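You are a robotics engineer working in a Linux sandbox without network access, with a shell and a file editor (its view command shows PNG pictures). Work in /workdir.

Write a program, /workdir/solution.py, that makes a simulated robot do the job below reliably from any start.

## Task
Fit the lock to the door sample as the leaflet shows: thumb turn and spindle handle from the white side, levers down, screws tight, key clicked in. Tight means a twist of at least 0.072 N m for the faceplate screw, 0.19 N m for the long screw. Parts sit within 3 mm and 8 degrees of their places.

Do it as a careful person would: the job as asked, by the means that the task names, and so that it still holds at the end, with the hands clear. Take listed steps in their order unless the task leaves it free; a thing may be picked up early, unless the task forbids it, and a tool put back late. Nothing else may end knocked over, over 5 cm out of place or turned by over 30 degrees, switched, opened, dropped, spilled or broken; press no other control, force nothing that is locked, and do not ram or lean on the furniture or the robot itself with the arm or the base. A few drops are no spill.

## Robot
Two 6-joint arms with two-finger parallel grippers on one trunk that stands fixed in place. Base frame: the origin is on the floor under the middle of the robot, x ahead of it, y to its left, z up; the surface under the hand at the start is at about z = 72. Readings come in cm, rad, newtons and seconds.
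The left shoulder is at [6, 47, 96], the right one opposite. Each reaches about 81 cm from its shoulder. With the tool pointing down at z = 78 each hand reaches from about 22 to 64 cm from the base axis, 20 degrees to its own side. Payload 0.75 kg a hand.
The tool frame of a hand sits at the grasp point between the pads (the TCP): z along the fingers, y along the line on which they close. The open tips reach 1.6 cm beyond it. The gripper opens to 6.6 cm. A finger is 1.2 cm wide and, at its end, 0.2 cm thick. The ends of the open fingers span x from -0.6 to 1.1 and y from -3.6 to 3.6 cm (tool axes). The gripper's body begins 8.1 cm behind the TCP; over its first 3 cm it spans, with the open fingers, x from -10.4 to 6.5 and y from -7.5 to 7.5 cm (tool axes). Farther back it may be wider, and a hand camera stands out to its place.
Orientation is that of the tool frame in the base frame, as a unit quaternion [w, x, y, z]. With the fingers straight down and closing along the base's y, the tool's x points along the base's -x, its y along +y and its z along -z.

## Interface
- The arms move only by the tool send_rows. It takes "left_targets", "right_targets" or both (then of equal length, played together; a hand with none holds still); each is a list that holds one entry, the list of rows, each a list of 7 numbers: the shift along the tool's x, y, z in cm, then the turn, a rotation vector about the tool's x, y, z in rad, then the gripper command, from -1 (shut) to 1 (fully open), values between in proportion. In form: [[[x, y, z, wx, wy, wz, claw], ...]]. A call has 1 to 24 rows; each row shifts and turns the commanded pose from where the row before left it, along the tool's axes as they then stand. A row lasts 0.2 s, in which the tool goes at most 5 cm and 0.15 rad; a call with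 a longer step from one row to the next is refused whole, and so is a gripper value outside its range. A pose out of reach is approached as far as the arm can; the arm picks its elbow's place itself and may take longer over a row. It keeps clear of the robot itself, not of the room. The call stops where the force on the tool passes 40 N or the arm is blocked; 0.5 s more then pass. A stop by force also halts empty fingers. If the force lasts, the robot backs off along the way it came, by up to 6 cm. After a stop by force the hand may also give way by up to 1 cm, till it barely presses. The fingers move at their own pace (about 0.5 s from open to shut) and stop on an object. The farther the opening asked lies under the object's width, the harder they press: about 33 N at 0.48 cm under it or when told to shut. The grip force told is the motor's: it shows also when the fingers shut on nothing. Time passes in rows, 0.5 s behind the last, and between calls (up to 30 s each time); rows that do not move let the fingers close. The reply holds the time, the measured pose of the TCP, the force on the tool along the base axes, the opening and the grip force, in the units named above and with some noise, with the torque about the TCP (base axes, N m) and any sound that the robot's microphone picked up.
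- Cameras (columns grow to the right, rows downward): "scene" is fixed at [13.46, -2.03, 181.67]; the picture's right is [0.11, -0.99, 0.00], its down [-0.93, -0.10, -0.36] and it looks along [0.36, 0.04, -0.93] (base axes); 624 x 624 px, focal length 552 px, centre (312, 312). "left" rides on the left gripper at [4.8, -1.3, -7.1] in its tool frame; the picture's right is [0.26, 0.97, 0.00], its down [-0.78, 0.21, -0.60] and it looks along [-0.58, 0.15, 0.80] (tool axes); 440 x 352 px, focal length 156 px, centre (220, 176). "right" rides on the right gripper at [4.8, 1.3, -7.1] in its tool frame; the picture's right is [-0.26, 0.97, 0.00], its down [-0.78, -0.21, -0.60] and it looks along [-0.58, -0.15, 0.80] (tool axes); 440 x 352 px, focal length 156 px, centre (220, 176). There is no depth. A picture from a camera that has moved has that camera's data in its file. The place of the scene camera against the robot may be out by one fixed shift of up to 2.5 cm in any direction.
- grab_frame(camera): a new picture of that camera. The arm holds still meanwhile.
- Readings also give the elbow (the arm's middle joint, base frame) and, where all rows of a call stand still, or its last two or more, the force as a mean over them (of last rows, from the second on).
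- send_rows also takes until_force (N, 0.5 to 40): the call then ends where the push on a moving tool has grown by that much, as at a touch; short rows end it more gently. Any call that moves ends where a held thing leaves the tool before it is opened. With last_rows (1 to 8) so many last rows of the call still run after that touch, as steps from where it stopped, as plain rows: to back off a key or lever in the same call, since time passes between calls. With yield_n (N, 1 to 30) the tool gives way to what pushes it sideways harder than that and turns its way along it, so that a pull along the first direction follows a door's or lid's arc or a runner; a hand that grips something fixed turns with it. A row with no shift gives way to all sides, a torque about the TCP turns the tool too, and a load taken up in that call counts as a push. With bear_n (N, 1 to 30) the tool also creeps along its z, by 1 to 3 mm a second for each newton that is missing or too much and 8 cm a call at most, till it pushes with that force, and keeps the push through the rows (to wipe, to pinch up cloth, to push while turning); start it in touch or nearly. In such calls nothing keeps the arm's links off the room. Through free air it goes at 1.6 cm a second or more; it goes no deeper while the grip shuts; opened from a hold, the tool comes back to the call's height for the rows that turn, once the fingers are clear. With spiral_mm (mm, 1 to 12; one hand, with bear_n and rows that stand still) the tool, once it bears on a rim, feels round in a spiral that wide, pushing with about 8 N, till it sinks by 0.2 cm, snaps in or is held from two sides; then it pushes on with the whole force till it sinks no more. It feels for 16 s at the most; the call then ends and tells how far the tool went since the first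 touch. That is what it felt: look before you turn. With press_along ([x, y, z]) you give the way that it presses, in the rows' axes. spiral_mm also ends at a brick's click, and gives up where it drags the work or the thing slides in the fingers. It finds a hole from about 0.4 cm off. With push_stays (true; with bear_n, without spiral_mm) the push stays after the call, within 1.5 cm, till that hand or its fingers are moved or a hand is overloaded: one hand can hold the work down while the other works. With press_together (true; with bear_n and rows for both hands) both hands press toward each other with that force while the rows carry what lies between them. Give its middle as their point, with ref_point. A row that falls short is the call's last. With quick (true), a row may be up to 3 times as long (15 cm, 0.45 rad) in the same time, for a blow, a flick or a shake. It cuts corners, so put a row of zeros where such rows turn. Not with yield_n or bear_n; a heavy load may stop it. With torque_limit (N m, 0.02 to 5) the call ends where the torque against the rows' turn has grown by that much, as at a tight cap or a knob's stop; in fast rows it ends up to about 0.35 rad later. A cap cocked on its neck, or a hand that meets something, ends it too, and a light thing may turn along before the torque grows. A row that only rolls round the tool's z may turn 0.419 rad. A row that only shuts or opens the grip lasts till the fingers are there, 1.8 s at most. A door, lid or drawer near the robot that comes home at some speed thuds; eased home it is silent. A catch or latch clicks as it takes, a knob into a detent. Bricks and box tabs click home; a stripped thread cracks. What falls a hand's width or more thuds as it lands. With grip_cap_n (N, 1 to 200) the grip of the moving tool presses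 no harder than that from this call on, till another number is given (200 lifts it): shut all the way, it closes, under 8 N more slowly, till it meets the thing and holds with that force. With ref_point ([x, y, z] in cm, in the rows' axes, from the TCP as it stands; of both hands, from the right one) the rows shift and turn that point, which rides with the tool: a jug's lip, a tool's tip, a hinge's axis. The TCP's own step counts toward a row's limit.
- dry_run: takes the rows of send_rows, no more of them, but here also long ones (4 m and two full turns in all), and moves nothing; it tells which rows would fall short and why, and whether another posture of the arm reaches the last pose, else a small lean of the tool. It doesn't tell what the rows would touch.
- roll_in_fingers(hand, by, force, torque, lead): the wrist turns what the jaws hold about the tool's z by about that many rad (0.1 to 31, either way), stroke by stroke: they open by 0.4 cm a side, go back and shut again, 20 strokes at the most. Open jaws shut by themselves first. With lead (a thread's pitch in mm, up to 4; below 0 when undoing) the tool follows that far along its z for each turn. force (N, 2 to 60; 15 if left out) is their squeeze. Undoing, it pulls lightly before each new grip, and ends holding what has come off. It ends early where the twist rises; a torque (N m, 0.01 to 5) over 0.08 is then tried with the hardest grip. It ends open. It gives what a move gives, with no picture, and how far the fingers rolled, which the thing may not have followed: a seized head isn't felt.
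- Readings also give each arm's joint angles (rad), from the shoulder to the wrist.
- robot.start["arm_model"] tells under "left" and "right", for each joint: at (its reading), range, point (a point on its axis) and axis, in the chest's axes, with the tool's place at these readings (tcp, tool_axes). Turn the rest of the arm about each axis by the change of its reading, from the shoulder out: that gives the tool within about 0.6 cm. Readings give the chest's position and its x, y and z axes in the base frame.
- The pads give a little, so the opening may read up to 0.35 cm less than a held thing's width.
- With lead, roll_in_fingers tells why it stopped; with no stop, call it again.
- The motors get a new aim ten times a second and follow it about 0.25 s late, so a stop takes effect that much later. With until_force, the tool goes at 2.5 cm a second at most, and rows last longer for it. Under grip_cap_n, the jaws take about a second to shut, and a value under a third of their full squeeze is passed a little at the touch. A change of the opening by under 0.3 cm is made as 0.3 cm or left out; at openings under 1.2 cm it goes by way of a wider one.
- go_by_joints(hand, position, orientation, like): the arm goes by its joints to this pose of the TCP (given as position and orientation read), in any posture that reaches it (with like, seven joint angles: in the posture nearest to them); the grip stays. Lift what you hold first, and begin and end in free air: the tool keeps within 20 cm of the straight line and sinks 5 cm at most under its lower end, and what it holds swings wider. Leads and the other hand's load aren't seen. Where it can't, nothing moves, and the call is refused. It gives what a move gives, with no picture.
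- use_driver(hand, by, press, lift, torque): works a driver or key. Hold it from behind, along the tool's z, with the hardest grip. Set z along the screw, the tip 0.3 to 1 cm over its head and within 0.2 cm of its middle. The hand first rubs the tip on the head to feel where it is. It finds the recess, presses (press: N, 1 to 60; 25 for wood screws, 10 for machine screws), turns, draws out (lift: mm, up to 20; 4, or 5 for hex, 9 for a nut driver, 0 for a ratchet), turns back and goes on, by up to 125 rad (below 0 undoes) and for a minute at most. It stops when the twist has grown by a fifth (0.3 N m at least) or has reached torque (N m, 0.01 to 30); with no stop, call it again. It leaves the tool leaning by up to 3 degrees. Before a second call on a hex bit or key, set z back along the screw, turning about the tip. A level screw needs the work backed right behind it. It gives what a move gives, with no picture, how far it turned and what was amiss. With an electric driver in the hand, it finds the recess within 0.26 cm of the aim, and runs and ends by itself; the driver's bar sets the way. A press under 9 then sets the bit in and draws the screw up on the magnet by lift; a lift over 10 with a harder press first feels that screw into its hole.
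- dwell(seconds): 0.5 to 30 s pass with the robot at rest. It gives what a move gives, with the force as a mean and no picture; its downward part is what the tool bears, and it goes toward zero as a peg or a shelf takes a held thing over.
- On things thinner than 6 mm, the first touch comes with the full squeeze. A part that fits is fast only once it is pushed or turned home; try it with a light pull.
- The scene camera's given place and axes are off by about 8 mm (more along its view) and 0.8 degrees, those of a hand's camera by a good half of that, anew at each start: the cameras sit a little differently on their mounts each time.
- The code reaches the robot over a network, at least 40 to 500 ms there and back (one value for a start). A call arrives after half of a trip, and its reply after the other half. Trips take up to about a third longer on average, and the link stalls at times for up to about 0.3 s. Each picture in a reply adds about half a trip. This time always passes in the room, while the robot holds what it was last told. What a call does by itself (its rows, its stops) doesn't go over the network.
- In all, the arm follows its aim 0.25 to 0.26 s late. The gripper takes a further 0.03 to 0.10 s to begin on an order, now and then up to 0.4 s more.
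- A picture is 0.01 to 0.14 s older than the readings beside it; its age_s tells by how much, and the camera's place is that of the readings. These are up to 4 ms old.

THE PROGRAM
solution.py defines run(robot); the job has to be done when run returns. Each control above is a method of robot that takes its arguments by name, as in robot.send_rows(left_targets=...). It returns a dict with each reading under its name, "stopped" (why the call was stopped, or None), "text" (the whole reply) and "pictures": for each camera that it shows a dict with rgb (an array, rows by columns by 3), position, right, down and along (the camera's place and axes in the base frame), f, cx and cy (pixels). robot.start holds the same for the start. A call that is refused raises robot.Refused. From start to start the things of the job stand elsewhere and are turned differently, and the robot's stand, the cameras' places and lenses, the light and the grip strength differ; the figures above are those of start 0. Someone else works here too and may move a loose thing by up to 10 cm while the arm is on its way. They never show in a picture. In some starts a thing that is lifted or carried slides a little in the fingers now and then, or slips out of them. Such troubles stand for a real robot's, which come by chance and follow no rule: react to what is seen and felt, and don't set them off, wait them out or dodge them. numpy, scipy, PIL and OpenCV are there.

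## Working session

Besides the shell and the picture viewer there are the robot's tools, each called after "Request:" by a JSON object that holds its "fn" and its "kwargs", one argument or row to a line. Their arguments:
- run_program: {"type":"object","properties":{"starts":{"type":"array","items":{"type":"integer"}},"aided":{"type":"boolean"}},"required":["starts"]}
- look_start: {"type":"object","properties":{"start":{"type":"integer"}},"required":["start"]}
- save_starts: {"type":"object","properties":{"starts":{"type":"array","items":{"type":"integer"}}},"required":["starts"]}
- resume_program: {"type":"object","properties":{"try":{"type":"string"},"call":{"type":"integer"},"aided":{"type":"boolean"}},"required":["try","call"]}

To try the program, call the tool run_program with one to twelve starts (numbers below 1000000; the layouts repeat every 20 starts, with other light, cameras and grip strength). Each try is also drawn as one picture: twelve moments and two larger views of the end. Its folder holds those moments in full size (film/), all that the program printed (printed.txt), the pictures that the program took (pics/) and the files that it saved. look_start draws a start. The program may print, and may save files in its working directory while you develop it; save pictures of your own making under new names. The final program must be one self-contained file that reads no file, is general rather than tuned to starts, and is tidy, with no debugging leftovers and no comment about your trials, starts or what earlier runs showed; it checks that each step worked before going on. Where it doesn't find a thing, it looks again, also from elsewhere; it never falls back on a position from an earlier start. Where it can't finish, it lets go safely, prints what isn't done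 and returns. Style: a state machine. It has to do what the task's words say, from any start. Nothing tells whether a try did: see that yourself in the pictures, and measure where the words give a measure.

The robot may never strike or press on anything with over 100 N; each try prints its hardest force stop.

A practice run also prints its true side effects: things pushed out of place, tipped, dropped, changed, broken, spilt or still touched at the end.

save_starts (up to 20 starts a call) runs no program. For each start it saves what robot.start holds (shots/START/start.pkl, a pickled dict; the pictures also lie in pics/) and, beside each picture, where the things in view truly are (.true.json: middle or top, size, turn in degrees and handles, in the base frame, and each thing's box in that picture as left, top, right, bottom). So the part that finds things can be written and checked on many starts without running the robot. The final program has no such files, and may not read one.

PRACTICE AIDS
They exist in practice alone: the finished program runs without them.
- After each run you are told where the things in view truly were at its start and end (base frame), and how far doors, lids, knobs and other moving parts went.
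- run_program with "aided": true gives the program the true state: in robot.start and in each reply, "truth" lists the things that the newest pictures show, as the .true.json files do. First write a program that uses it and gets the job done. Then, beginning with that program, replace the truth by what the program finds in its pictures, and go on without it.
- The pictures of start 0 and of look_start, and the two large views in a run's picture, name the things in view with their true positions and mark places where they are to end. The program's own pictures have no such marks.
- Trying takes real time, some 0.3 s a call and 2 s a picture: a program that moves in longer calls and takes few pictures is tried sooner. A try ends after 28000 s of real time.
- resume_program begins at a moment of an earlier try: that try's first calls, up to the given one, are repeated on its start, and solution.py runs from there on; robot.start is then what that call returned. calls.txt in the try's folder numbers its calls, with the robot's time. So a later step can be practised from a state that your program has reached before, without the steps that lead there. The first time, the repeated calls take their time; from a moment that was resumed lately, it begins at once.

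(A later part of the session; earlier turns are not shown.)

```bash
cd /workdir && cat e0.py && echo ------- && cat e9.py && echo ------- && cat e6.py && echo ------ && cat ld.py
```

```text
DEV['last'] = []
def T(*words):
    return [(t['centre'], t.get('yaw'), t.get('tilt')) for t in DEV['last'] if any(w in t['name'] for w in words)]

def zoom(arm, point, name, r=40):
    p = arm.look(); u, v = p.project(np.asarray(point))[0].astype(int); u, v = np.clip(u, r, 440 - r), np.clip(v, r, 352 - r)
    im = cv2.resize(p.rgb[v - r:v + r, u - r:u + r].astype(np.uint8), (400, 400), interpolation=cv2.INTER_CUBIC)
    cv2.imwrite('%s.png' % name, im[:, :, ::-1])

def reshape(job):
    class R: start = {**job.robot.start, 'pictures': {a.name: a.lens for a in job.scene.arms}}
    keep = dict(DEV); sight, Scene.sight = Scene.sight, lambda *a: None; new = Job(R); Scene.sight = sight
    for a, b in zip(job.scene.frames, new.scene.frames):
        if isinstance(a, Thing):
            for k in ('shape', 'grasps', 'weight', 'centre', 'stances'):
                if hasattr(b, k): setattr(a, k, getattr(b, k))
    for k, v in new.__dict__.items(): job.__dict__.setdefault(k, v)
    job.scene.__dict__.setdefault('snapped', False)
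    job.door.shape = door_shape(job.lock.parent is job.door)

def logged(cls, name, after):
    f = getattr(cls, name)
    def g(self, *a, **k):
        r = f(self, *a, **k)
        try: t = after(self, r, *a)
        except Exception as e: t = ' HOOK %s %r' % (name, e)
        if t: print(t)
        return r
    setattr(cls, name, g)

def desc(tool):
    a = tool[:3, 2]; return '%.0f/%.0f%s' % (np.degrees(np.arctan2(a[1], a[0])), np.degrees(np.arcsin(-a[2])), 'u' if tool[2, 0] > 0 else 'd')

logged(Arm, 'haul', lambda s, r, *a, **k: ' haul left %.2f' % r)
logged(Handling, 'take', lambda s, r, arm, part, grasp, q: ' took %s %s w%.2f %s q%s' % (arm.name[0], part.name, arm.opening, desc(arm.tool.pose), arm.joints.round(1)))
_follow2 = Arm.follow
def _f2(self, targets, pace=4.0, **k):
    before = DEV['course'].miss() if pace < .1 else None; r = _follow2(self, targets, pace, **k)
    if pace < .1: c = DEV['course']; print(' enter', before + [0, 0, c.entry], c.miss() + [0, 0, c.entry], desc(self.tool.pose))
    return r
Arm.follow = _f2
logged(Course, '__init__', lambda s, r, *a, **k: DEV.update(course=s))
logged(Job, 'stir', lambda s, r, c, *a: ' stirred %s -> %s' % (a[0], c.miss()))
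logged(Bench, 'see', lambda s, r, arms, *t: t[-1] is s.lock and s.lock.parent is s.door and len(t) == 2 and ' lock at %s' % fmt(difference(s.lock.local, pose(DOOR_TOP * Z))))
def quiet(arm, *words):
    arm.look(); return T(*words)
_lean2 = Arm.lean
def _l2(self, goal, way, force=np.zeros(3)):
    r = _lean2(self, goal, way, force)
    if DEV.get('each'): DEV['each'](self)
    if DEV.get('course') and self.load is DEV['course'].part:
        m = DEV['course'].miss(); DEV.setdefault('trail', []).append('%.2f@%.0f(%.0f,%.0f)' % (-m[2], np.linalg.norm(force), 10 * m[0], 10 * m[1]))
    return r
Arm.lean = _l2
def trailed(name):
    f = getattr(Job, name)
    def g(self, course, *a, **k):
        DEV['trail'] = []
        try: return f(self, course, *a, **k)
        finally: print(' ' + name, ' '.join(DEV['trail']))
    setattr(Job, name, g)
trailed('slide'); trailed('press'); trailed('draw_bit')
def _tr(self, *a):
    Exception.__init__(self, *a); print(' TROUBLE c%d' % DEV['calls'], *a, '<', ' '.join(f.name for f in traceback.extract_stack()[-2::-1] if len(f.name) > 3 and f.name[0] not in '_<')[:70])
Trouble.__init__ = _tr
logged(Job, 'oversee', lambda s, r, *a: not r and ' BLIND')
logged(Job, 'note', lambda s, r, t, w, *a: ' noted %s %s %.0f' % (t.name, w[:3, 3].round(1), np.degrees(heading(w))))
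logged(Job, 'shift_door', lambda s, r, v: ' shifted %s -> %s' % (v[:2], s.door.pose[:2, 3]))
logged(Job, 'squeeze', lambda s, r, c: ' squeezed %s' % c.miss())
logged(Job, 'regain', lambda s, r, a: ' regain %s' % r)
logged(Job, 'fit_level', lambda s, r, a, c, *x, **k: ' final %s' % c.miss())
logged(Job, 'send_home', lambda s, r, c, *a: ' seat %s %s' % (c.miss(), [t[0] for t in T(c.part.name.split()[0], 'door s')]))
-------
_call8 = Arm.call
def _c8(self, method, **k):
    before = [a.tool.pose for a in self.scene.arms]
    r = _call8(self, method, **k)
    if k.get('press_together') or DEV.get('trace'):
        c = DEV['course']; who = [f.name for f in traceback.extract_stack() if f.name in ('bear', 'relax', 'rest', 'grip', 'back_off', 'ease_off', 'withdraw')]
        print(' ~c%d %s %s n%d %s miss %s' % (DEV['calls'], self.name[0], '.'.join(who), len(k.get(self.name + '_targets', [[]])[0]), k.get('bear_n', ''), c.miss()),
              *['| %s %s F%s lag%.1f w%.1f' % (a.name[0], fmt(difference(a.tool.pose, b)), a.force.round(0).astype(int), np.linalg.norm(a.command[:3, 3] - a.measured[:3, 3]), a.opening) for a, b in zip(self.scene.arms, before)])
    return r
Arm.call = _c8
_sq8 = Job.squeeze
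def _s8(self, course):
    print(' squeeze', course.part.name, *[desc(a.tool.pose) for a in self.scene.arms], *[a.tool.pose[:3, 3] for a in self.scene.arms]); DEV['trace'] = True
    return DEV.get('sq', _sq8)(self, course)
Job.squeeze = _s8
_fl8 = Job.fit_level
def _f8(self, *a):
    try: return _fl8(self, *a)
    except Trouble as t:
        if DEV.get('once'): brief('TROUBLE', t); raise SystemExit
        raise
    finally: DEV['trace'] = False
Job.fit_level = _f8
def develop(job): pass
-------
PLANS = [('near screw', 'cylinder'), ('long screw', 'key'), ('driver', 'key'), ('lock', 'cylinder'), ('far screw', 'key')]
def develop(job):
    TILT = job.robot.start['clock'] > 325
    DEV['stop'] = 'DRIVE_FAR'
    r = np.random.default_rng(int(abs(job.left.lens['rgb']).sum()) % 100000)
    todo = list(job.__dict__.setdefault('todo', PLANS[r.integers(len(PLANS))])); job.todo = todo; brief('drops', todo)
    pick = Job.pick
    def g(self, part, arm, merits, lift):
        pick(self, part, arm, merits, lift)
        if part.name not in todo or not lift: return
        todo.remove(part.name); hand = part.bearer; b = part.shape.balls(part.pose); down = (72 - (b[:, 2] - b[:, 3]).min()) * Z
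        for d in np.linspace(4, 14, 300):
            s = d * turn(Z * r.uniform(0, 6.3)) @ X
            if gaps(b[:, :3] + s + down, b[:, 3], self.scene.solids([part])) < 2.5 or b[:, 0].mean() + s[0] < 45 or abs(b[:, 1].mean() + s[1]) > abs(b[:, 1].mean()) + 2: continue
            q = hand.nearest(nudged(hand.tool.pose, np.r_[s + TILT * ('screw' in part.name) * 5 * Z, TILT * ('screw' in part.name) * r.normal(size=3) * .3]), hand.joints)
            if leeway(q) > .05 and hand.clearance(q) > 1 and hand.span(b[:, :3].mean(0) + s) < hand.span(b[:, :3].mean(0)) + 1: break
        hand.travel(q, pace=3); hand.grip(hand.opening + 2.5); hand.grip(0); brief('c%d dropped' % DEV['calls'], part.name, part.pose[:3, 3].round(1))
        raise Trouble('the held thing left the tool')
    Job.pick = g
------
import glob,sys
exec(''.join(open(f).read() for f in sorted(glob.glob('/workdir/src/*.py')))+open('/workdir/hooks.py').read(),globals())
print=_print
def load_ck(p): return unpickle(open(p,'rb').read())['job']
def desc(tool):
    a = tool[:3, 2]; return '%.0f/%.0f%s' % (np.degrees(np.arctan2(a[1], a[0])), np.degrees(np.arcsin(-a[2])), 'u' if tool[2, 0] > 0 else 'd')
_e0=open('/workdir/e0.py').read(); exec(_e0[_e0.index('def reshape'):_e0.index('def logged')],globals())
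def job_at(a,state):
    r,s=a.split(':'); job=load_ck('runs/%03d_start%s/ck_%s.pkl'%(int(r),s,state))
    class R: start=pickle.load(open(sorted(glob.glob('shots/*/start.pkl'))[0],'rb'))
    job.robot=R; reshape(job); return job
```

```bash
cd /workdir && cat src/60_grasps.py src/70_bench.py
```

```text
# ----------------------------------------------------------------------------
# Grasps: which to take, and how to change one by way of the other hand.
# ----------------------------------------------------------------------------

STANDOFF = 3.5
GRASP = np.dtype([("pose", float, (4, 4)), ("width", float), ("opening", float), ("cost", float), ("final", bool)])


def pinches(point, normal, width, costs, depth=1.0, is_round=False, step=10, final=False):
    """Grasps all round a point, which lies so deep between the fingers. They close along the normal, or
    across it if it is a round bar's axis; `costs` tells for each angle by which they may come askew.
    A final grasp is one with which the part can be put in."""
    skews, angles, sides = (v.ravel() for v in np.meshgrid(list(costs), np.arange(0, 360, step), (1, -1)))
    frame = axes(normal, X if abs(normal[0]) < 0.9 else Y)
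    z = (frame @ spin(2, angles * DEG) @ spin(1, -skews * DEG))[..., 0]
    y = sides[:, None] * unit(np.cross(normal, z) if is_round else normal - z * (z @ normal)[:, None])
    grasps = np.zeros(len(z), GRASP)
    grasps["pose"] = np.eye(4)
    grasps["pose"][:, :3, :3] = np.stack([np.cross(y, z), y, z], 2)
    grasps["pose"][:, :3, 3] = point - grasps["pose"][:, :3, :3] @ [FINGERTIP[0], 0, depth]
    grasps["width"], grasps["opening"], grasps["final"] = width, min(1.1 * width + 1.1, 6.6), final
    grasps["cost"] = [costs[skew] for skew in skews]
    return grasps


def askew(most, step, price, base=0.0):
    return {angle: base + price * abs(angle) for angle in range(-most, most + 1, step)}


def leading(point, way, width, depth=1.0):
    """Final grasps that lead a part along a level way: square to it, from above and behind, the camera on top."""
    grasps = pinches(point, X, width, askew(8, 4, 0.15), depth, step=5, final=True)
    up, along = grasps["pose"][:, 2, 0], grasps["pose"][:, :3, 2]
    pitch = np.arctan2(-along[:, 2], along @ way) / DEG
    grasps["cost"] += 0.05 * np.abs(pitch - 35)
    return grasps[(up > 0) & (pitch > 18) & (pitch < 62)]


class Part(Thing):
    """A thing that the hands can take with these grasps. It is so heavy about its centre, and may lie
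    on the bench in these stances."""

    def __init__(self, scene, name, shape, grasps, stances, weight=0.0, centre=(0, 0, 0)):
        super().__init__(scene, name, shape)
        self.stances, self.weight, self.centre = stances, weight, centre
        self.taken, self.mishaps = None, 0      # the last grasp, and the troubles since it was picked up
        grasps = np.concatenate(grasps)
        path = np.stack([grasps["pose"] @ pose(-back * Z) for back in (0, 1, 2, STANDOFF)])
        room = gaps(hands(path, grasps["opening"]), HAND_RADII, shape.solids).min(0)
        grasps["cost"] += 2 * np.maximum(0.5 - room, 0)
        self.grasps = grasps[room > 0.1]

    @property
    def bearer(self):
        return next((arm for arm in self.scene.arms if arm.load is self), None)

    @property
    def held(self):
        """The grasp as it is now, in an array of one."""
        grasps = np.array([self.taken])
        grasps["pose"] = inverse(self.local)
        grasps["final"] = self.grasps["final"][self.like(grasps[0], 22)].any()
        return grasps

    @contextmanager
    def trying(self, grasp):
        """A grasp with which something fails stays dearer, so that the next attempt differs."""
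        alike = self.like(grasp, 15)
        self.grasps["cost"][alike] += 1
        yield
        self.grasps["cost"][alike] -= 1

    def like(self, grasp, angle):
        """Which of the part's grasps lie near to this one."""
        change = inverse(grasp["pose"]) @ self.grasps["pose"]
        return ((np.linalg.norm(change[:, :3, 3], axis=1) < 1.2)
                & (np.trace(change, axis1=1, axis2=2) > 2 + 2 * np.cos(angle * DEG)))


def rate(arm, part, grasps, places, least=0.0, without=()):
    """For each grasp: how well the arm can follow the part through these places and draw back from
    the last, and the postures for that."""
    poses = grasps["pose"]
    joints = arm.solve(np.stack([*(where @ poses for where in places), places[-1] @ poses @ pose(-STANDOFF * Z)], 1))
    valid = (leeway(joints).min(-1) > 0.02) & (np.nan_to_num(np.abs(np.diff(joints, axis=-2))).max((-1, -2)) < 1.2)
    gap = np.full(valid.shape, -1.0)
    if valid.any():
        openings = grasps["opening"][np.nonzero(valid)[1], None]
        gap[valid] = arm.clearance(joints[valid], [part, *without], openings, laden=False, alone=True).min(-1)
    merit = np.where(gap > least, ease(joints).min(-1) + 2 * np.minimum(gap, 0.5) + 0.5 * np.minimum(gap, 2), -np.inf)
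    return merit.max(0) - grasps["cost"], joints[merit.argmax(0), np.arange(len(grasps))]


def best_of(merits, count):
    order = np.argsort(-merits)[:count]
    return order[np.isfinite(merits[order])]


def concord(these, those):
    """For each pair of grasps, how well two hands can be at a part by them at once, both shut and open."""
    angle = np.arccos(np.clip(these["pose"][:, :3, 2] @ those["pose"][:, :3, 2].T, -1, 1)) / DEG
    room = np.where(angle > 85, 2.5, 0)
    for jaws in ("width", "opening"):
        others = hands(those["pose"], those[jaws])
        for row, hand in zip(room, hands(these["pose"], these[jaws])):
            apart = row > 0.5
            distances = (cdist(others[apart].reshape(-1, 3), hand) - HAND_RADII).min(1)
            row[apart] = np.minimum((distances.reshape(-1, len(HAND_RADII)) - HAND_RADII).min(1), row[apart])
    return np.where(room > 0.5, room + 2 * np.minimum(room, 1) - 0.02 * np.abs(angle - 120), -np.inf)


def meeting(part, giver, held, grasp):
    """Postures in which one hand shows the part and the other stands before it, if it can be with
    both cameras looking down and a heavy part upright; and their merit."""
    count, taker = 5000, giver.other
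    places = np.tile(np.eye(4), (count, 1, 1))
    places[:, :3, :3] = Rotation.from_quat(RANDOM.normal(size=(count, 4))).as_matrix()
    middles = RANDOM.uniform((37, -12, 94), (48, 12, 110), (count, 3))
    places[:, :3, 3] = middles - places[:, :3, :3] @ (held["pose"][:3, 3] + grasp["pose"][:3, 3]) / 2
    merit, choices = -0.04 * (middles[:, 2] - 94) + 8 * (part.weight > 2) * (places[:, 2, 2] - 1), []
    for arm, tools in ((giver, places[:, None] @ held["pose"]),
                       (taker, places[:, None] @ grasp["pose"] @ [np.eye(4), pose(-STANDOFF * Z)])):
        joints = arm.solve(tools)
        merits = np.where(leeway(joints).min(-1) > 0.08, ease(joints).min(-1), -np.inf)
        choices.append(joints[merits.argmax(0), np.arange(count)])
        merit += merits.max(0) + 3 * np.minimum(-(tools[:, 0] @ arm.camera.local)[:, 2, 2], 0.75)
    for i in best_of(merit, 40):
        showing, taking = choices[0][i, 0], choices[1][i]
        (first, radii), (second, _) = (giver.balls(showing, held["opening"], False),
                                       taker.balls(taking[0], grasp["opening"], False))
        balls = part.shape.balls(places[i])
        if min(giver.clearance(showing, [part], laden=False, alone=True),
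               taker.clearance(taking, [part], laden=False, alone=True).min(),
               gaps(balls[:, :3], balls[:, 3], part.scene.solids([part]))) > 2.5 \
                and (cdist(first, second) - radii - radii[:, None]).min() > 0.6:
            return merit[i], showing, taking[1]
    return -np.inf, None, None


def relay(part, bearer, starts, start_merits, arm, end_merits):
    """The best row of grasps, hand after hand, from one of the starts to a good one of the arm."""
    first, last = best_of(start_merits, 80), best_of(end_merits, 20)
    if not len(first) or not len(last):
        return None
    starts, ends = starts[first], part.grasps[last]
    if bearer is not arm:
        merit = start_merits[first, None] + concord(starts, ends) + end_merits[last]
        rows = [(merit.flat[k], [starts[k // len(ends)], ends[k % len(ends)]]) for k in best_of(merit.ravel(), 10)]
    else:
        before = start_merits[first, None] + concord(starts, part.grasps)
        after = end_merits[last, None] + concord(ends, part.grasps)
        merit = before.max(0) + after.max(0) - part.grasps["cost"]
        rows = [(merit[k], [starts[before[:, k].argmax()], part.grasps[k], ends[after[:, k].argmax()]])
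                for k in best_of(merit, 40)[::2]]
    arms = [bearer, bearer.other]
    merits = np.array([merit + sum(meeting(part, *step)[0] for step in zip(arms, row, row[1:])) for merit, row in rows])
    return next((rows[k][1] for k in best_of(merits, 1)), None)


class Course:
    """The straight way by which a part goes home. Seats and way are in the frame of the parent, and each seat
    may have a cost; the part's tip comes to the hole when it is `entry` short of its seat."""

    def __init__(self, part, parent, seats, way, tip, entry, hover=2.5, snaps=False, costs=0):
        self.part, self.parent, self.seats, self.seat, self.snaps = part, parent, seats, seats[0], snaps
        self.along, self.tip, self.entry, self.hover = way, np.array(tip, float), entry, entry + hover
        self.trim, self.costs = np.zeros(6), np.reshape(costs, (-1, 1))

    @property
    def way(self):
        return self.parent.pose[:3, :3] @ self.along

    @property
    def frame(self):
        return axes(self.way, X)

    def place(self, short, seat=None):
        return self.parent.pose @ pose(-short * self.along) @ (self.seat if seat is None else seat)

    def tool(self, short, aside=(0, 0)):
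        return shifted(self.place(short) @ inverse(self.part.local), self.frame[:, :2] @ aside)

    def miss(self):
        """Where the tip is against its seat: across the way in two directions, and along it."""
        return (place(self.part.pose, self.tip) - place(self.place(0), self.tip)) @ self.frame

    @property
    def short(self):
        return -self.miss()[2]

    @property
    def astray(self):
        return np.linalg.norm(self.miss()[:2])

    @property
    def engaged(self):
        """Whether the tip is in the hole."""
        return self.part.known and self.astray < 0.7 and -1.5 < self.short < self.entry - 0.3

    def is_home(self, near=0.3):
        """Whether the part has snapped in, if it is one that does, or else lies so near to its seat."""
        return self.part.scene.snapped and self.short < 0.8 if self.snaps else self.short < near

    def rate(self, arm, grasps, least=0.0):
        """For each grasp the merit of the best seat, that seat's number, and the posture before it."""
        final, counts = grasps["final"], (len(self.seats), len(grasps))
        merits, joints = np.full(counts, -np.inf), np.zeros((*counts, 5, 6))
        for i, seat in enumerate(self.seats):
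            places = [self.place(short, seat) for short in (self.hover, self.entry, self.entry / 2, 0)]
            merits[i, final], joints[i, final] = rate(arm, self.part, grasps[final], places, least)
        merits -= self.costs
        best = merits.argmax(0)
        return merits.max(0), best, joints[best, np.arange(len(grasps)), 0]


# ----------------------------------------------------------------------------
# The things on the bench, and how they are found.
# ----------------------------------------------------------------------------

HAND_DOWN = np.array([0.3, 0.3, 1.3, 0, 1.5, 0.3])
LOOKOUTS = np.array([(33, 20, 0.05, 0.4), (36, 39, 0.05, 0.1), (54, 36, 0.2, 0.1),      # x, y, lean, turn inward
                     (52, 21, 0.22, 0.1), (43, 27, 0.15, 0.1)])


def lying(where, shift, angle):
    """Doubt about a thing that stands on the bench, in its own axes."""
    return doubt([shift, shift, 0.03], [0.1, 0.1, angle], where[:3, :3].T)


def spun(where, count=18):
    return [where @ pose(rotation=turn(Z * 2 * np.pi * i / count)) for i in range(count)]


def tipped(height, axis, *angles):
    return [pose(height * Z, turn(axis * angle * DEG)) for angle in angles]


def upright(where):
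    """The pose on the bench under a pose, with its heading."""
    return pose(flat(where[:3, 3]) + BENCH * Z, turn(Z * heading(where)))


class Bench:
    def __init__(self, robot):
        self.robot, self.scene, self.pictures = robot, Scene(), []
        scene = self.scene
        self.left, self.right = Arm(robot, scene, "left"), Arm(robot, scene, "right")

        grasps = [pinches((x, 0, DOOR_TOP - 1.6), Y, 3.94, {0: 0}) for x in (-10, -6, -3, 0, 3)]
        self.door = Part(scene, "door sample", door_shape(), grasps, [])

        grasps = [pinches((-0.385, 0, 1.15), X, 3.53, askew(16, 8, 0.2), 0.9, step=5, final=True)]
        self.lock = Part(scene, "lock", lock_shape(), grasps, tipped(1.1, X, -86.4, 86.4), 4.0, (0, 0, -3))

        grasps = [leading((0, 4.8, 0), -Y, 3.1), pinches((0, 4.8, 0), X, 3.1, askew(36, 12, 0.15, 1)),
                  *(pinches((-0.84, y, 0), X, 3.2, askew(42, 14, 0.1, 0.5), 0.8, step=15) for y in (-1.9, 1.7))]
        self.cylinder = Part(scene, "cylinder", cylinder_shape(), grasps, tipped(1.0, Y, -14, 194), 1.0)

        head, middle = (0, -1.8, 0), (0, -0.15, 0)
        grasps = [leading(head, Y, 2.55), pinches(head, Z, 0.74, askew(24, 24, 0.05, 4), step=15),
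                  pinches(head, X, 2.55, {-24: 14, 24: 14, **askew(12, 12, 0.15, 0.5)}),
                  pinches(head, X, 2.55, {-24: 16, 24: 16, **askew(12, 12, 0.15, 3)}, 1.35),
                  pinches(middle, Y, 5.4, {0: 2}, 0.6, step=5), pinches(middle, Y, 5.4, {-9: 3.5, 9: 3.5}, 0.2),
                  pinches(middle, Y, 5.4, {0: 7}, 1.3),
                  *(pinches((0, y, 0), Z, 0.22, {0: 0.5}, 1.1, step=15) for y in (0.9, 1.6))]
        self.key = Part(scene, "key", key_shape(), grasps, tipped(0.38, Y, 0) + tipped(1.25, Y, 90))

        tilts = {0: 0.5, -10: 0, -16: 0.5, -22: 1}
        grasps = np.concatenate([pinches((0, 0, z), Z, 4.3, tilts, 0.9, True, 9) for z in (13.8, 15.5, 17.5)])
        poses = grasps["pose"]
        grasps["cost"] += 0.2 * poses[:, 2, 3] + 5 * np.abs(poses[:, :2, 1]).min(1)
        grasps["final"] = poses[:, 2, 0] > 0
        self.driver = Part(scene, "driver", driver_shape(), [grasps], spun(*tipped(2.1, Y, 90), 4), 3.0, (0, 0, 15))

        tilts = {0: 2, -15: 1, -30: 0, -38: 0.4, -46: 0.8}
        grasps = np.concatenate([pinches((0, 0, -0.1), Z, 0.8, costs, depth, True, 15, final=True)
                                 for costs, depth in ((tilts, 1.25), ({-20: 4, -30: 4}, 1.45))])
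        grasps["cost"] += 1.5 * (grasps["pose"][:, 2, 0] > 0)
        self.screws = []
        for name, length, _ in SCREWS:
            shank = pinches((0, 0, 0.7 - length), Z, 0.35, {35: 2, 45: 2.5}, 1.2, True, 30)
            shank = shank[shank["pose"][:, 2, 0] > 0]       # with the camera on the head's side
            stances = tipped(0.41, Y, 87) + tipped(length, Y, 0) + tipped(0, Y, 180)
            self.screws.append(Part(scene, name, screw_shape(length), [grasps, shank], stances))

        grasps = [leading((0, NECK - BEND, -BEND), -Y, 1.65, 1.6),
                  *(pinches((0, NECK, z), Z, 1.7, askew(30, 15, 0.04, cost + depth), depth, True, 15)
                    for z, cost in ((-2.6, 0), (-5.5, 0.3), (-8.5, 1)) for depth in (0.4, 0.95))]
        stances = tipped(TUBE, Y, -90, 90)
        self.spindle = Part(scene, "spindle handle", handle_shape(True), grasps, stances, 1.5, (0, 2.8, -3.5))
        self.socket = Part(scene, "socket handle", handle_shape(False), grasps, stances, 1.3, (0, 4, -4))

        self.stand = Thing(scene, "screw stand", stand_shape())
        for screw, (_, _, position) in zip(self.screws, SCREWS):
            screw.reset(self.stand, pose(position), doubt(0.02, [0.5, 0.5, 0]))
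        self.leaflet = Thing(scene, "leaflet", leaflet_shape())
        self.block = Thing(scene, "tool block", tool_block_shape())
        holder = Thing(scene, "lock holder", block_shape((-5, -3, 0), (5, 3, 4)))
        cradle = Thing(scene, "cylinder rest", rest_shape([(-3.5, -3.7), (2.5, 4.3)], [(-2.5, -2.2), (-0.8, 2.2)]))
        key_rest = Thing(scene, "key rest", rest_shape([(-2, -2.7), (2, 2.3)], [(-0.8, -2.6), (0.8, -0.5)]))
        self.rests = {self.lock: (holder, 8.3), self.cylinder: (cradle, 2.5),      # with the part's height on it
                      self.key: (key_rest, 2.4), self.driver: (self.block, 0.6)}
        self.fingers = Thing(scene, "fingers", Shape())
        for arm in scene.arms:
            self.check_camera(arm, robot.start["pictures"][arm.name])

    @property
    def free_arms(self):
        return [arm for arm in self.scene.arms if arm.load is None]

    def check_camera(self, arm, data):
        """The fingers show how the camera sits on the hand."""
        self.fingers.shape = finger_shape(arm.opening)
        self.fingers.reset(arm.tool, np.eye(4), doubt(0.005, 0.02))
        self.scene.sight({arm: Picture(data, arm.camera.pose)}, self.fingers)

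    def see(self, arms, *things):
        """Takes a picture with each of the arms; returns those of the things that they show."""
        views = {arm: arm.look() for arm in arms}
        return [thing for thing in things if self.scene.sight(views, thing)]

    @staticmethod
    def watch(arm, points, direction, distance, coming=()):
        arm.travel(arm.vantage(np.asarray(points), direction, distance, coming))

    @staticmethod
    def park(arm):
        arm.travel(arm.nearest(pose((34, -40 * arm.sense, 108), axes(-Z, -X)), HAND_DOWN))

    def record(self, arm):
        picture = arm.look()
        if self.door.known and self.scene.sight({arm: picture}, self.door):
            picture.camera = arm.camera.pose
        self.pictures.append(picture)

    def survey(self):
        """The free arms take pictures of the whole bench, each time from slightly other places."""
        self.pictures = []
        for arm in self.free_arms:
            arm.grip(6.6)
            for x, y, lean, inward in LOOKOUTS + RANDOM.uniform(-1, 1, LOOKOUTS.shape) * (2, 2, 0.02, 0.1):
                rotation = turn(Z * inward * arm.sense) @ axes((lean, 0, -1), -X)
                with suppress(Trouble):
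                    arm.travel(arm.nearest(pose((x, -y * arm.sense, 103), rotation), HAND_DOWN))
                    self.record(arm)
            self.park(arm)

    def comb(self, point, distance):
        """The nearer free arm adds pictures of the bench all round a point."""
        arm = min(self.free_arms, key=lambda arm: arm.span(point))
        patch = distance / 3 * lattice((-1, -1), (1, 1), 1).reshape(-1, 3) + flat(point) + BENCH * Z
        arm.grip(6.6)
        for angle in np.arange(0, 360, 72) + RANDOM.uniform(0, 72):
            aside = turn(Z * angle * DEG) @ X
            with suppress(Trouble):
                self.watch(arm, patch + 3 * aside, -0.4 * aside - Z, distance)
                self.record(arm)
        self.park(arm)

    def look_for(self, thing):
        """A screw shows only from near by, and is looked for around where it was last.
        What else has fallen is also looked for at the door's foot."""
        if thing in self.screws:
            self.pictures = []
            self.comb(thing.pose[:3, 3], 15)
        else:
            self.survey()
            for y in (-12, 12) if thing.fallen else ():
                self.comb(place(self.door.pose, (-6, y, 0)), 22)

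    def leave_rest(self, thing):
        if thing in self.rests and self.rests[thing][0].parent is thing:
            self.rests[thing][0].hand_to(None)

    def note(self, thing, where, shift, angle):
        """Takes a thing to stand at a pose, as measured against the door; and with it what it rests on or bears.
        What has fallen may lean on something."""
        anchor = None if thing is self.door else self.door
        self.leave_rest(thing)
        thing.reset(anchor, where if anchor is None else inverse(anchor.pose) @ where, lying(where, shift, angle))
        thing.hand_to(None)
        thing.known, thing.play = True, lying(where, 0.4, 1.5) if anchor is None else lying(where, 1, 5)
        if thing in self.rests and where[2, 2] > 0.99 and abs(where[2, 3] - BENCH - self.rests[thing][1]) < 0.2:
            rest, height = self.rests[thing]
            rest.reset(thing, pose(-height * Z), lying(np.eye(4), 0.1, 1))
            rest.known = True
        elif thing in (*self.rests, *self.screws) or thing in (self.spindle, self.socket) and thing.taken is not None:
            thing.loosen(doubt(0.15, 8) if thing is self.key else doubt(0.1, 4))
        if thing is self.driver:
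            thing.loosen(doubt(0, [0.8, 0.8, 0], lever=-4 * Z))
        for screw in self.screws:
            screw.known |= screw.parent is thing

    def guises(self, thing):
        """The ways in which a thing may be met with: shape, stances, and by how many degrees it may be turned."""
        level, swing = pose(rotation=turn(Z * heading(thing.pose))), 30 if thing.known else 60
        if thing is self.stand:
            shape = stand_shape([screw for screw in self.screws if screw.parent is thing])
            return [(shape, [shifted(level, 4.5 * Z)], swing)]
        if thing is self.door:
            return [(door_shape(self.lock.parent is thing, self.right.load is not None), [level], 30)]
        if thing is self.leaflet:
            return [(thing.shape, [level], 30)]
        guises = [(thing.shape, thing.stances, 180)]
        if thing in self.rests:
            rest, height = self.rests[thing]
            shape = thing.shape.joined(rest.shape, pose(-height * Z)) if thing is self.driver else thing.shape
            guises.append((shape, [pose(height * Z)], 180))
        return guises

    def locate(self, thing, anew=True):
        """Finds a thing anywhere on the bench in new pictures; or first, on its rest, in the last ones."""
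        guises, thing.known = self.guises(thing), False
        apart = doubt(1.5, 3) if self.scene.floor > BENCH and thing is self.door else doubt(0.25, 0.7)
        for again in (anew, True):
            if again:
                self.look_for(thing)
            views = self.pictures, self.scene.solids(thing.borne)
            search = Salvage(*views, self.door.pose) if thing.fallen else Search(*views)
            where = search.find(guises if again else guises[-1:], apart)
            if where is not None:
                return self.note(thing, where, 1.5 if thing is self.door else 0.5, 3)
        raise Trouble(f"the {thing.name} is nowhere to be seen")

    def inspect(self, thing, arms):
        """The nearer of the arms has a close look at a thing; tells whether it is there."""
        things = [thing.parent, thing] if thing.parent in (self.stand, self.door) else [thing]
        points = (self.stand if thing.parent is self.stand else thing).outline()
        arm = min(arms, key=lambda arm: arm.span(points.mean(0)))
        toward = unit(flat(points.mean(0) - arm.shoulder[:3, 3]))
        self.watch(arm, points, toward - (0.5 if points[:, 2].max() > BENCH + 12 else 1.3) * Z,
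                   7 + 0.5 * np.ptp(points, axis=0).max())
        if thing in self.screws and thing.parent is None:
            self.tell_ends(thing, {arm: arm.look()})
        return thing in self.see([arm], *things)

    def tell_ends(self, screw, views):
        """A loose screw is easily taken end for end; it is turned round if a close view clearly shows it so."""
        first, support = screw.local, self.scene.fit(views, screw)[0].support
        screw.local = first @ pose(-screw.shape.length * Z, turn(np.pi * X))
        if self.scene.fit(views, screw)[0].support < support + 0.15:
            screw.local = first

    def examine(self, thing, arms):
        """Makes sure where a thing is."""
        if not (thing.known and any(self.inspect(thing, arms) for _ in range(2))):
            if thing.parent is not self.door:
                self.locate(self.stand if thing.parent is self.stand else thing)
            if not self.inspect(thing, arms):
                thing.fallen |= thing.parent is self.door
                thing.hand_to(None)
                raise Trouble(f"the {thing.name} is not where it was")

    def confirm(self, part, arms):
        """Makes sure that a part is on the door, from where the arms are or else by a close look of the first."""
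        if part not in self.see(arms, self.door, part):
            self.examine(part, arms[:1])

    def gauge_door(self, low=False):
        """The free arms look at the door from their side, which also shows them their own errors."""
        for arm in self.free_arms:
            points = place(self.door.pose, [(x, y, z) for x in (-12, 0, 12) for y in (-2, 2) for z in (12, DOOR_TOP)])
            direction = (0.1, 0.9 * arm.sense, -0.3) if low else (0.3, 0.6 * arm.sense, -0.7)
            self.watch(arm, points, direction, 20 if low else 24)
            seen = self.see([arm], self.door)
            self.park(arm)
            if not seen:
                return False
        return True

    def find_door(self):
        if not (self.door.known and self.gauge_door()):
            self.locate(self.door)
            if not self.gauge_door():
                raise Trouble("the door sample is not where it seemed")

    def find_things(self):
        """Tall things come first, as they hide others."""
        for frame in self.scene.frames:
            if isinstance(frame, Thing):
                frame.known = frame is self.door
        self.survey()
        for thing in (self.leaflet, self.driver, self.lock, self.cylinder, self.key,
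                      self.spindle, self.socket, self.stand):
            self.locate(thing, anew=False)
        self.scene.edge, self.scene.floor, self.pictures = Search(self.pictures, []).edge, BENCH, []
        self.gauge_door(low=True)
```

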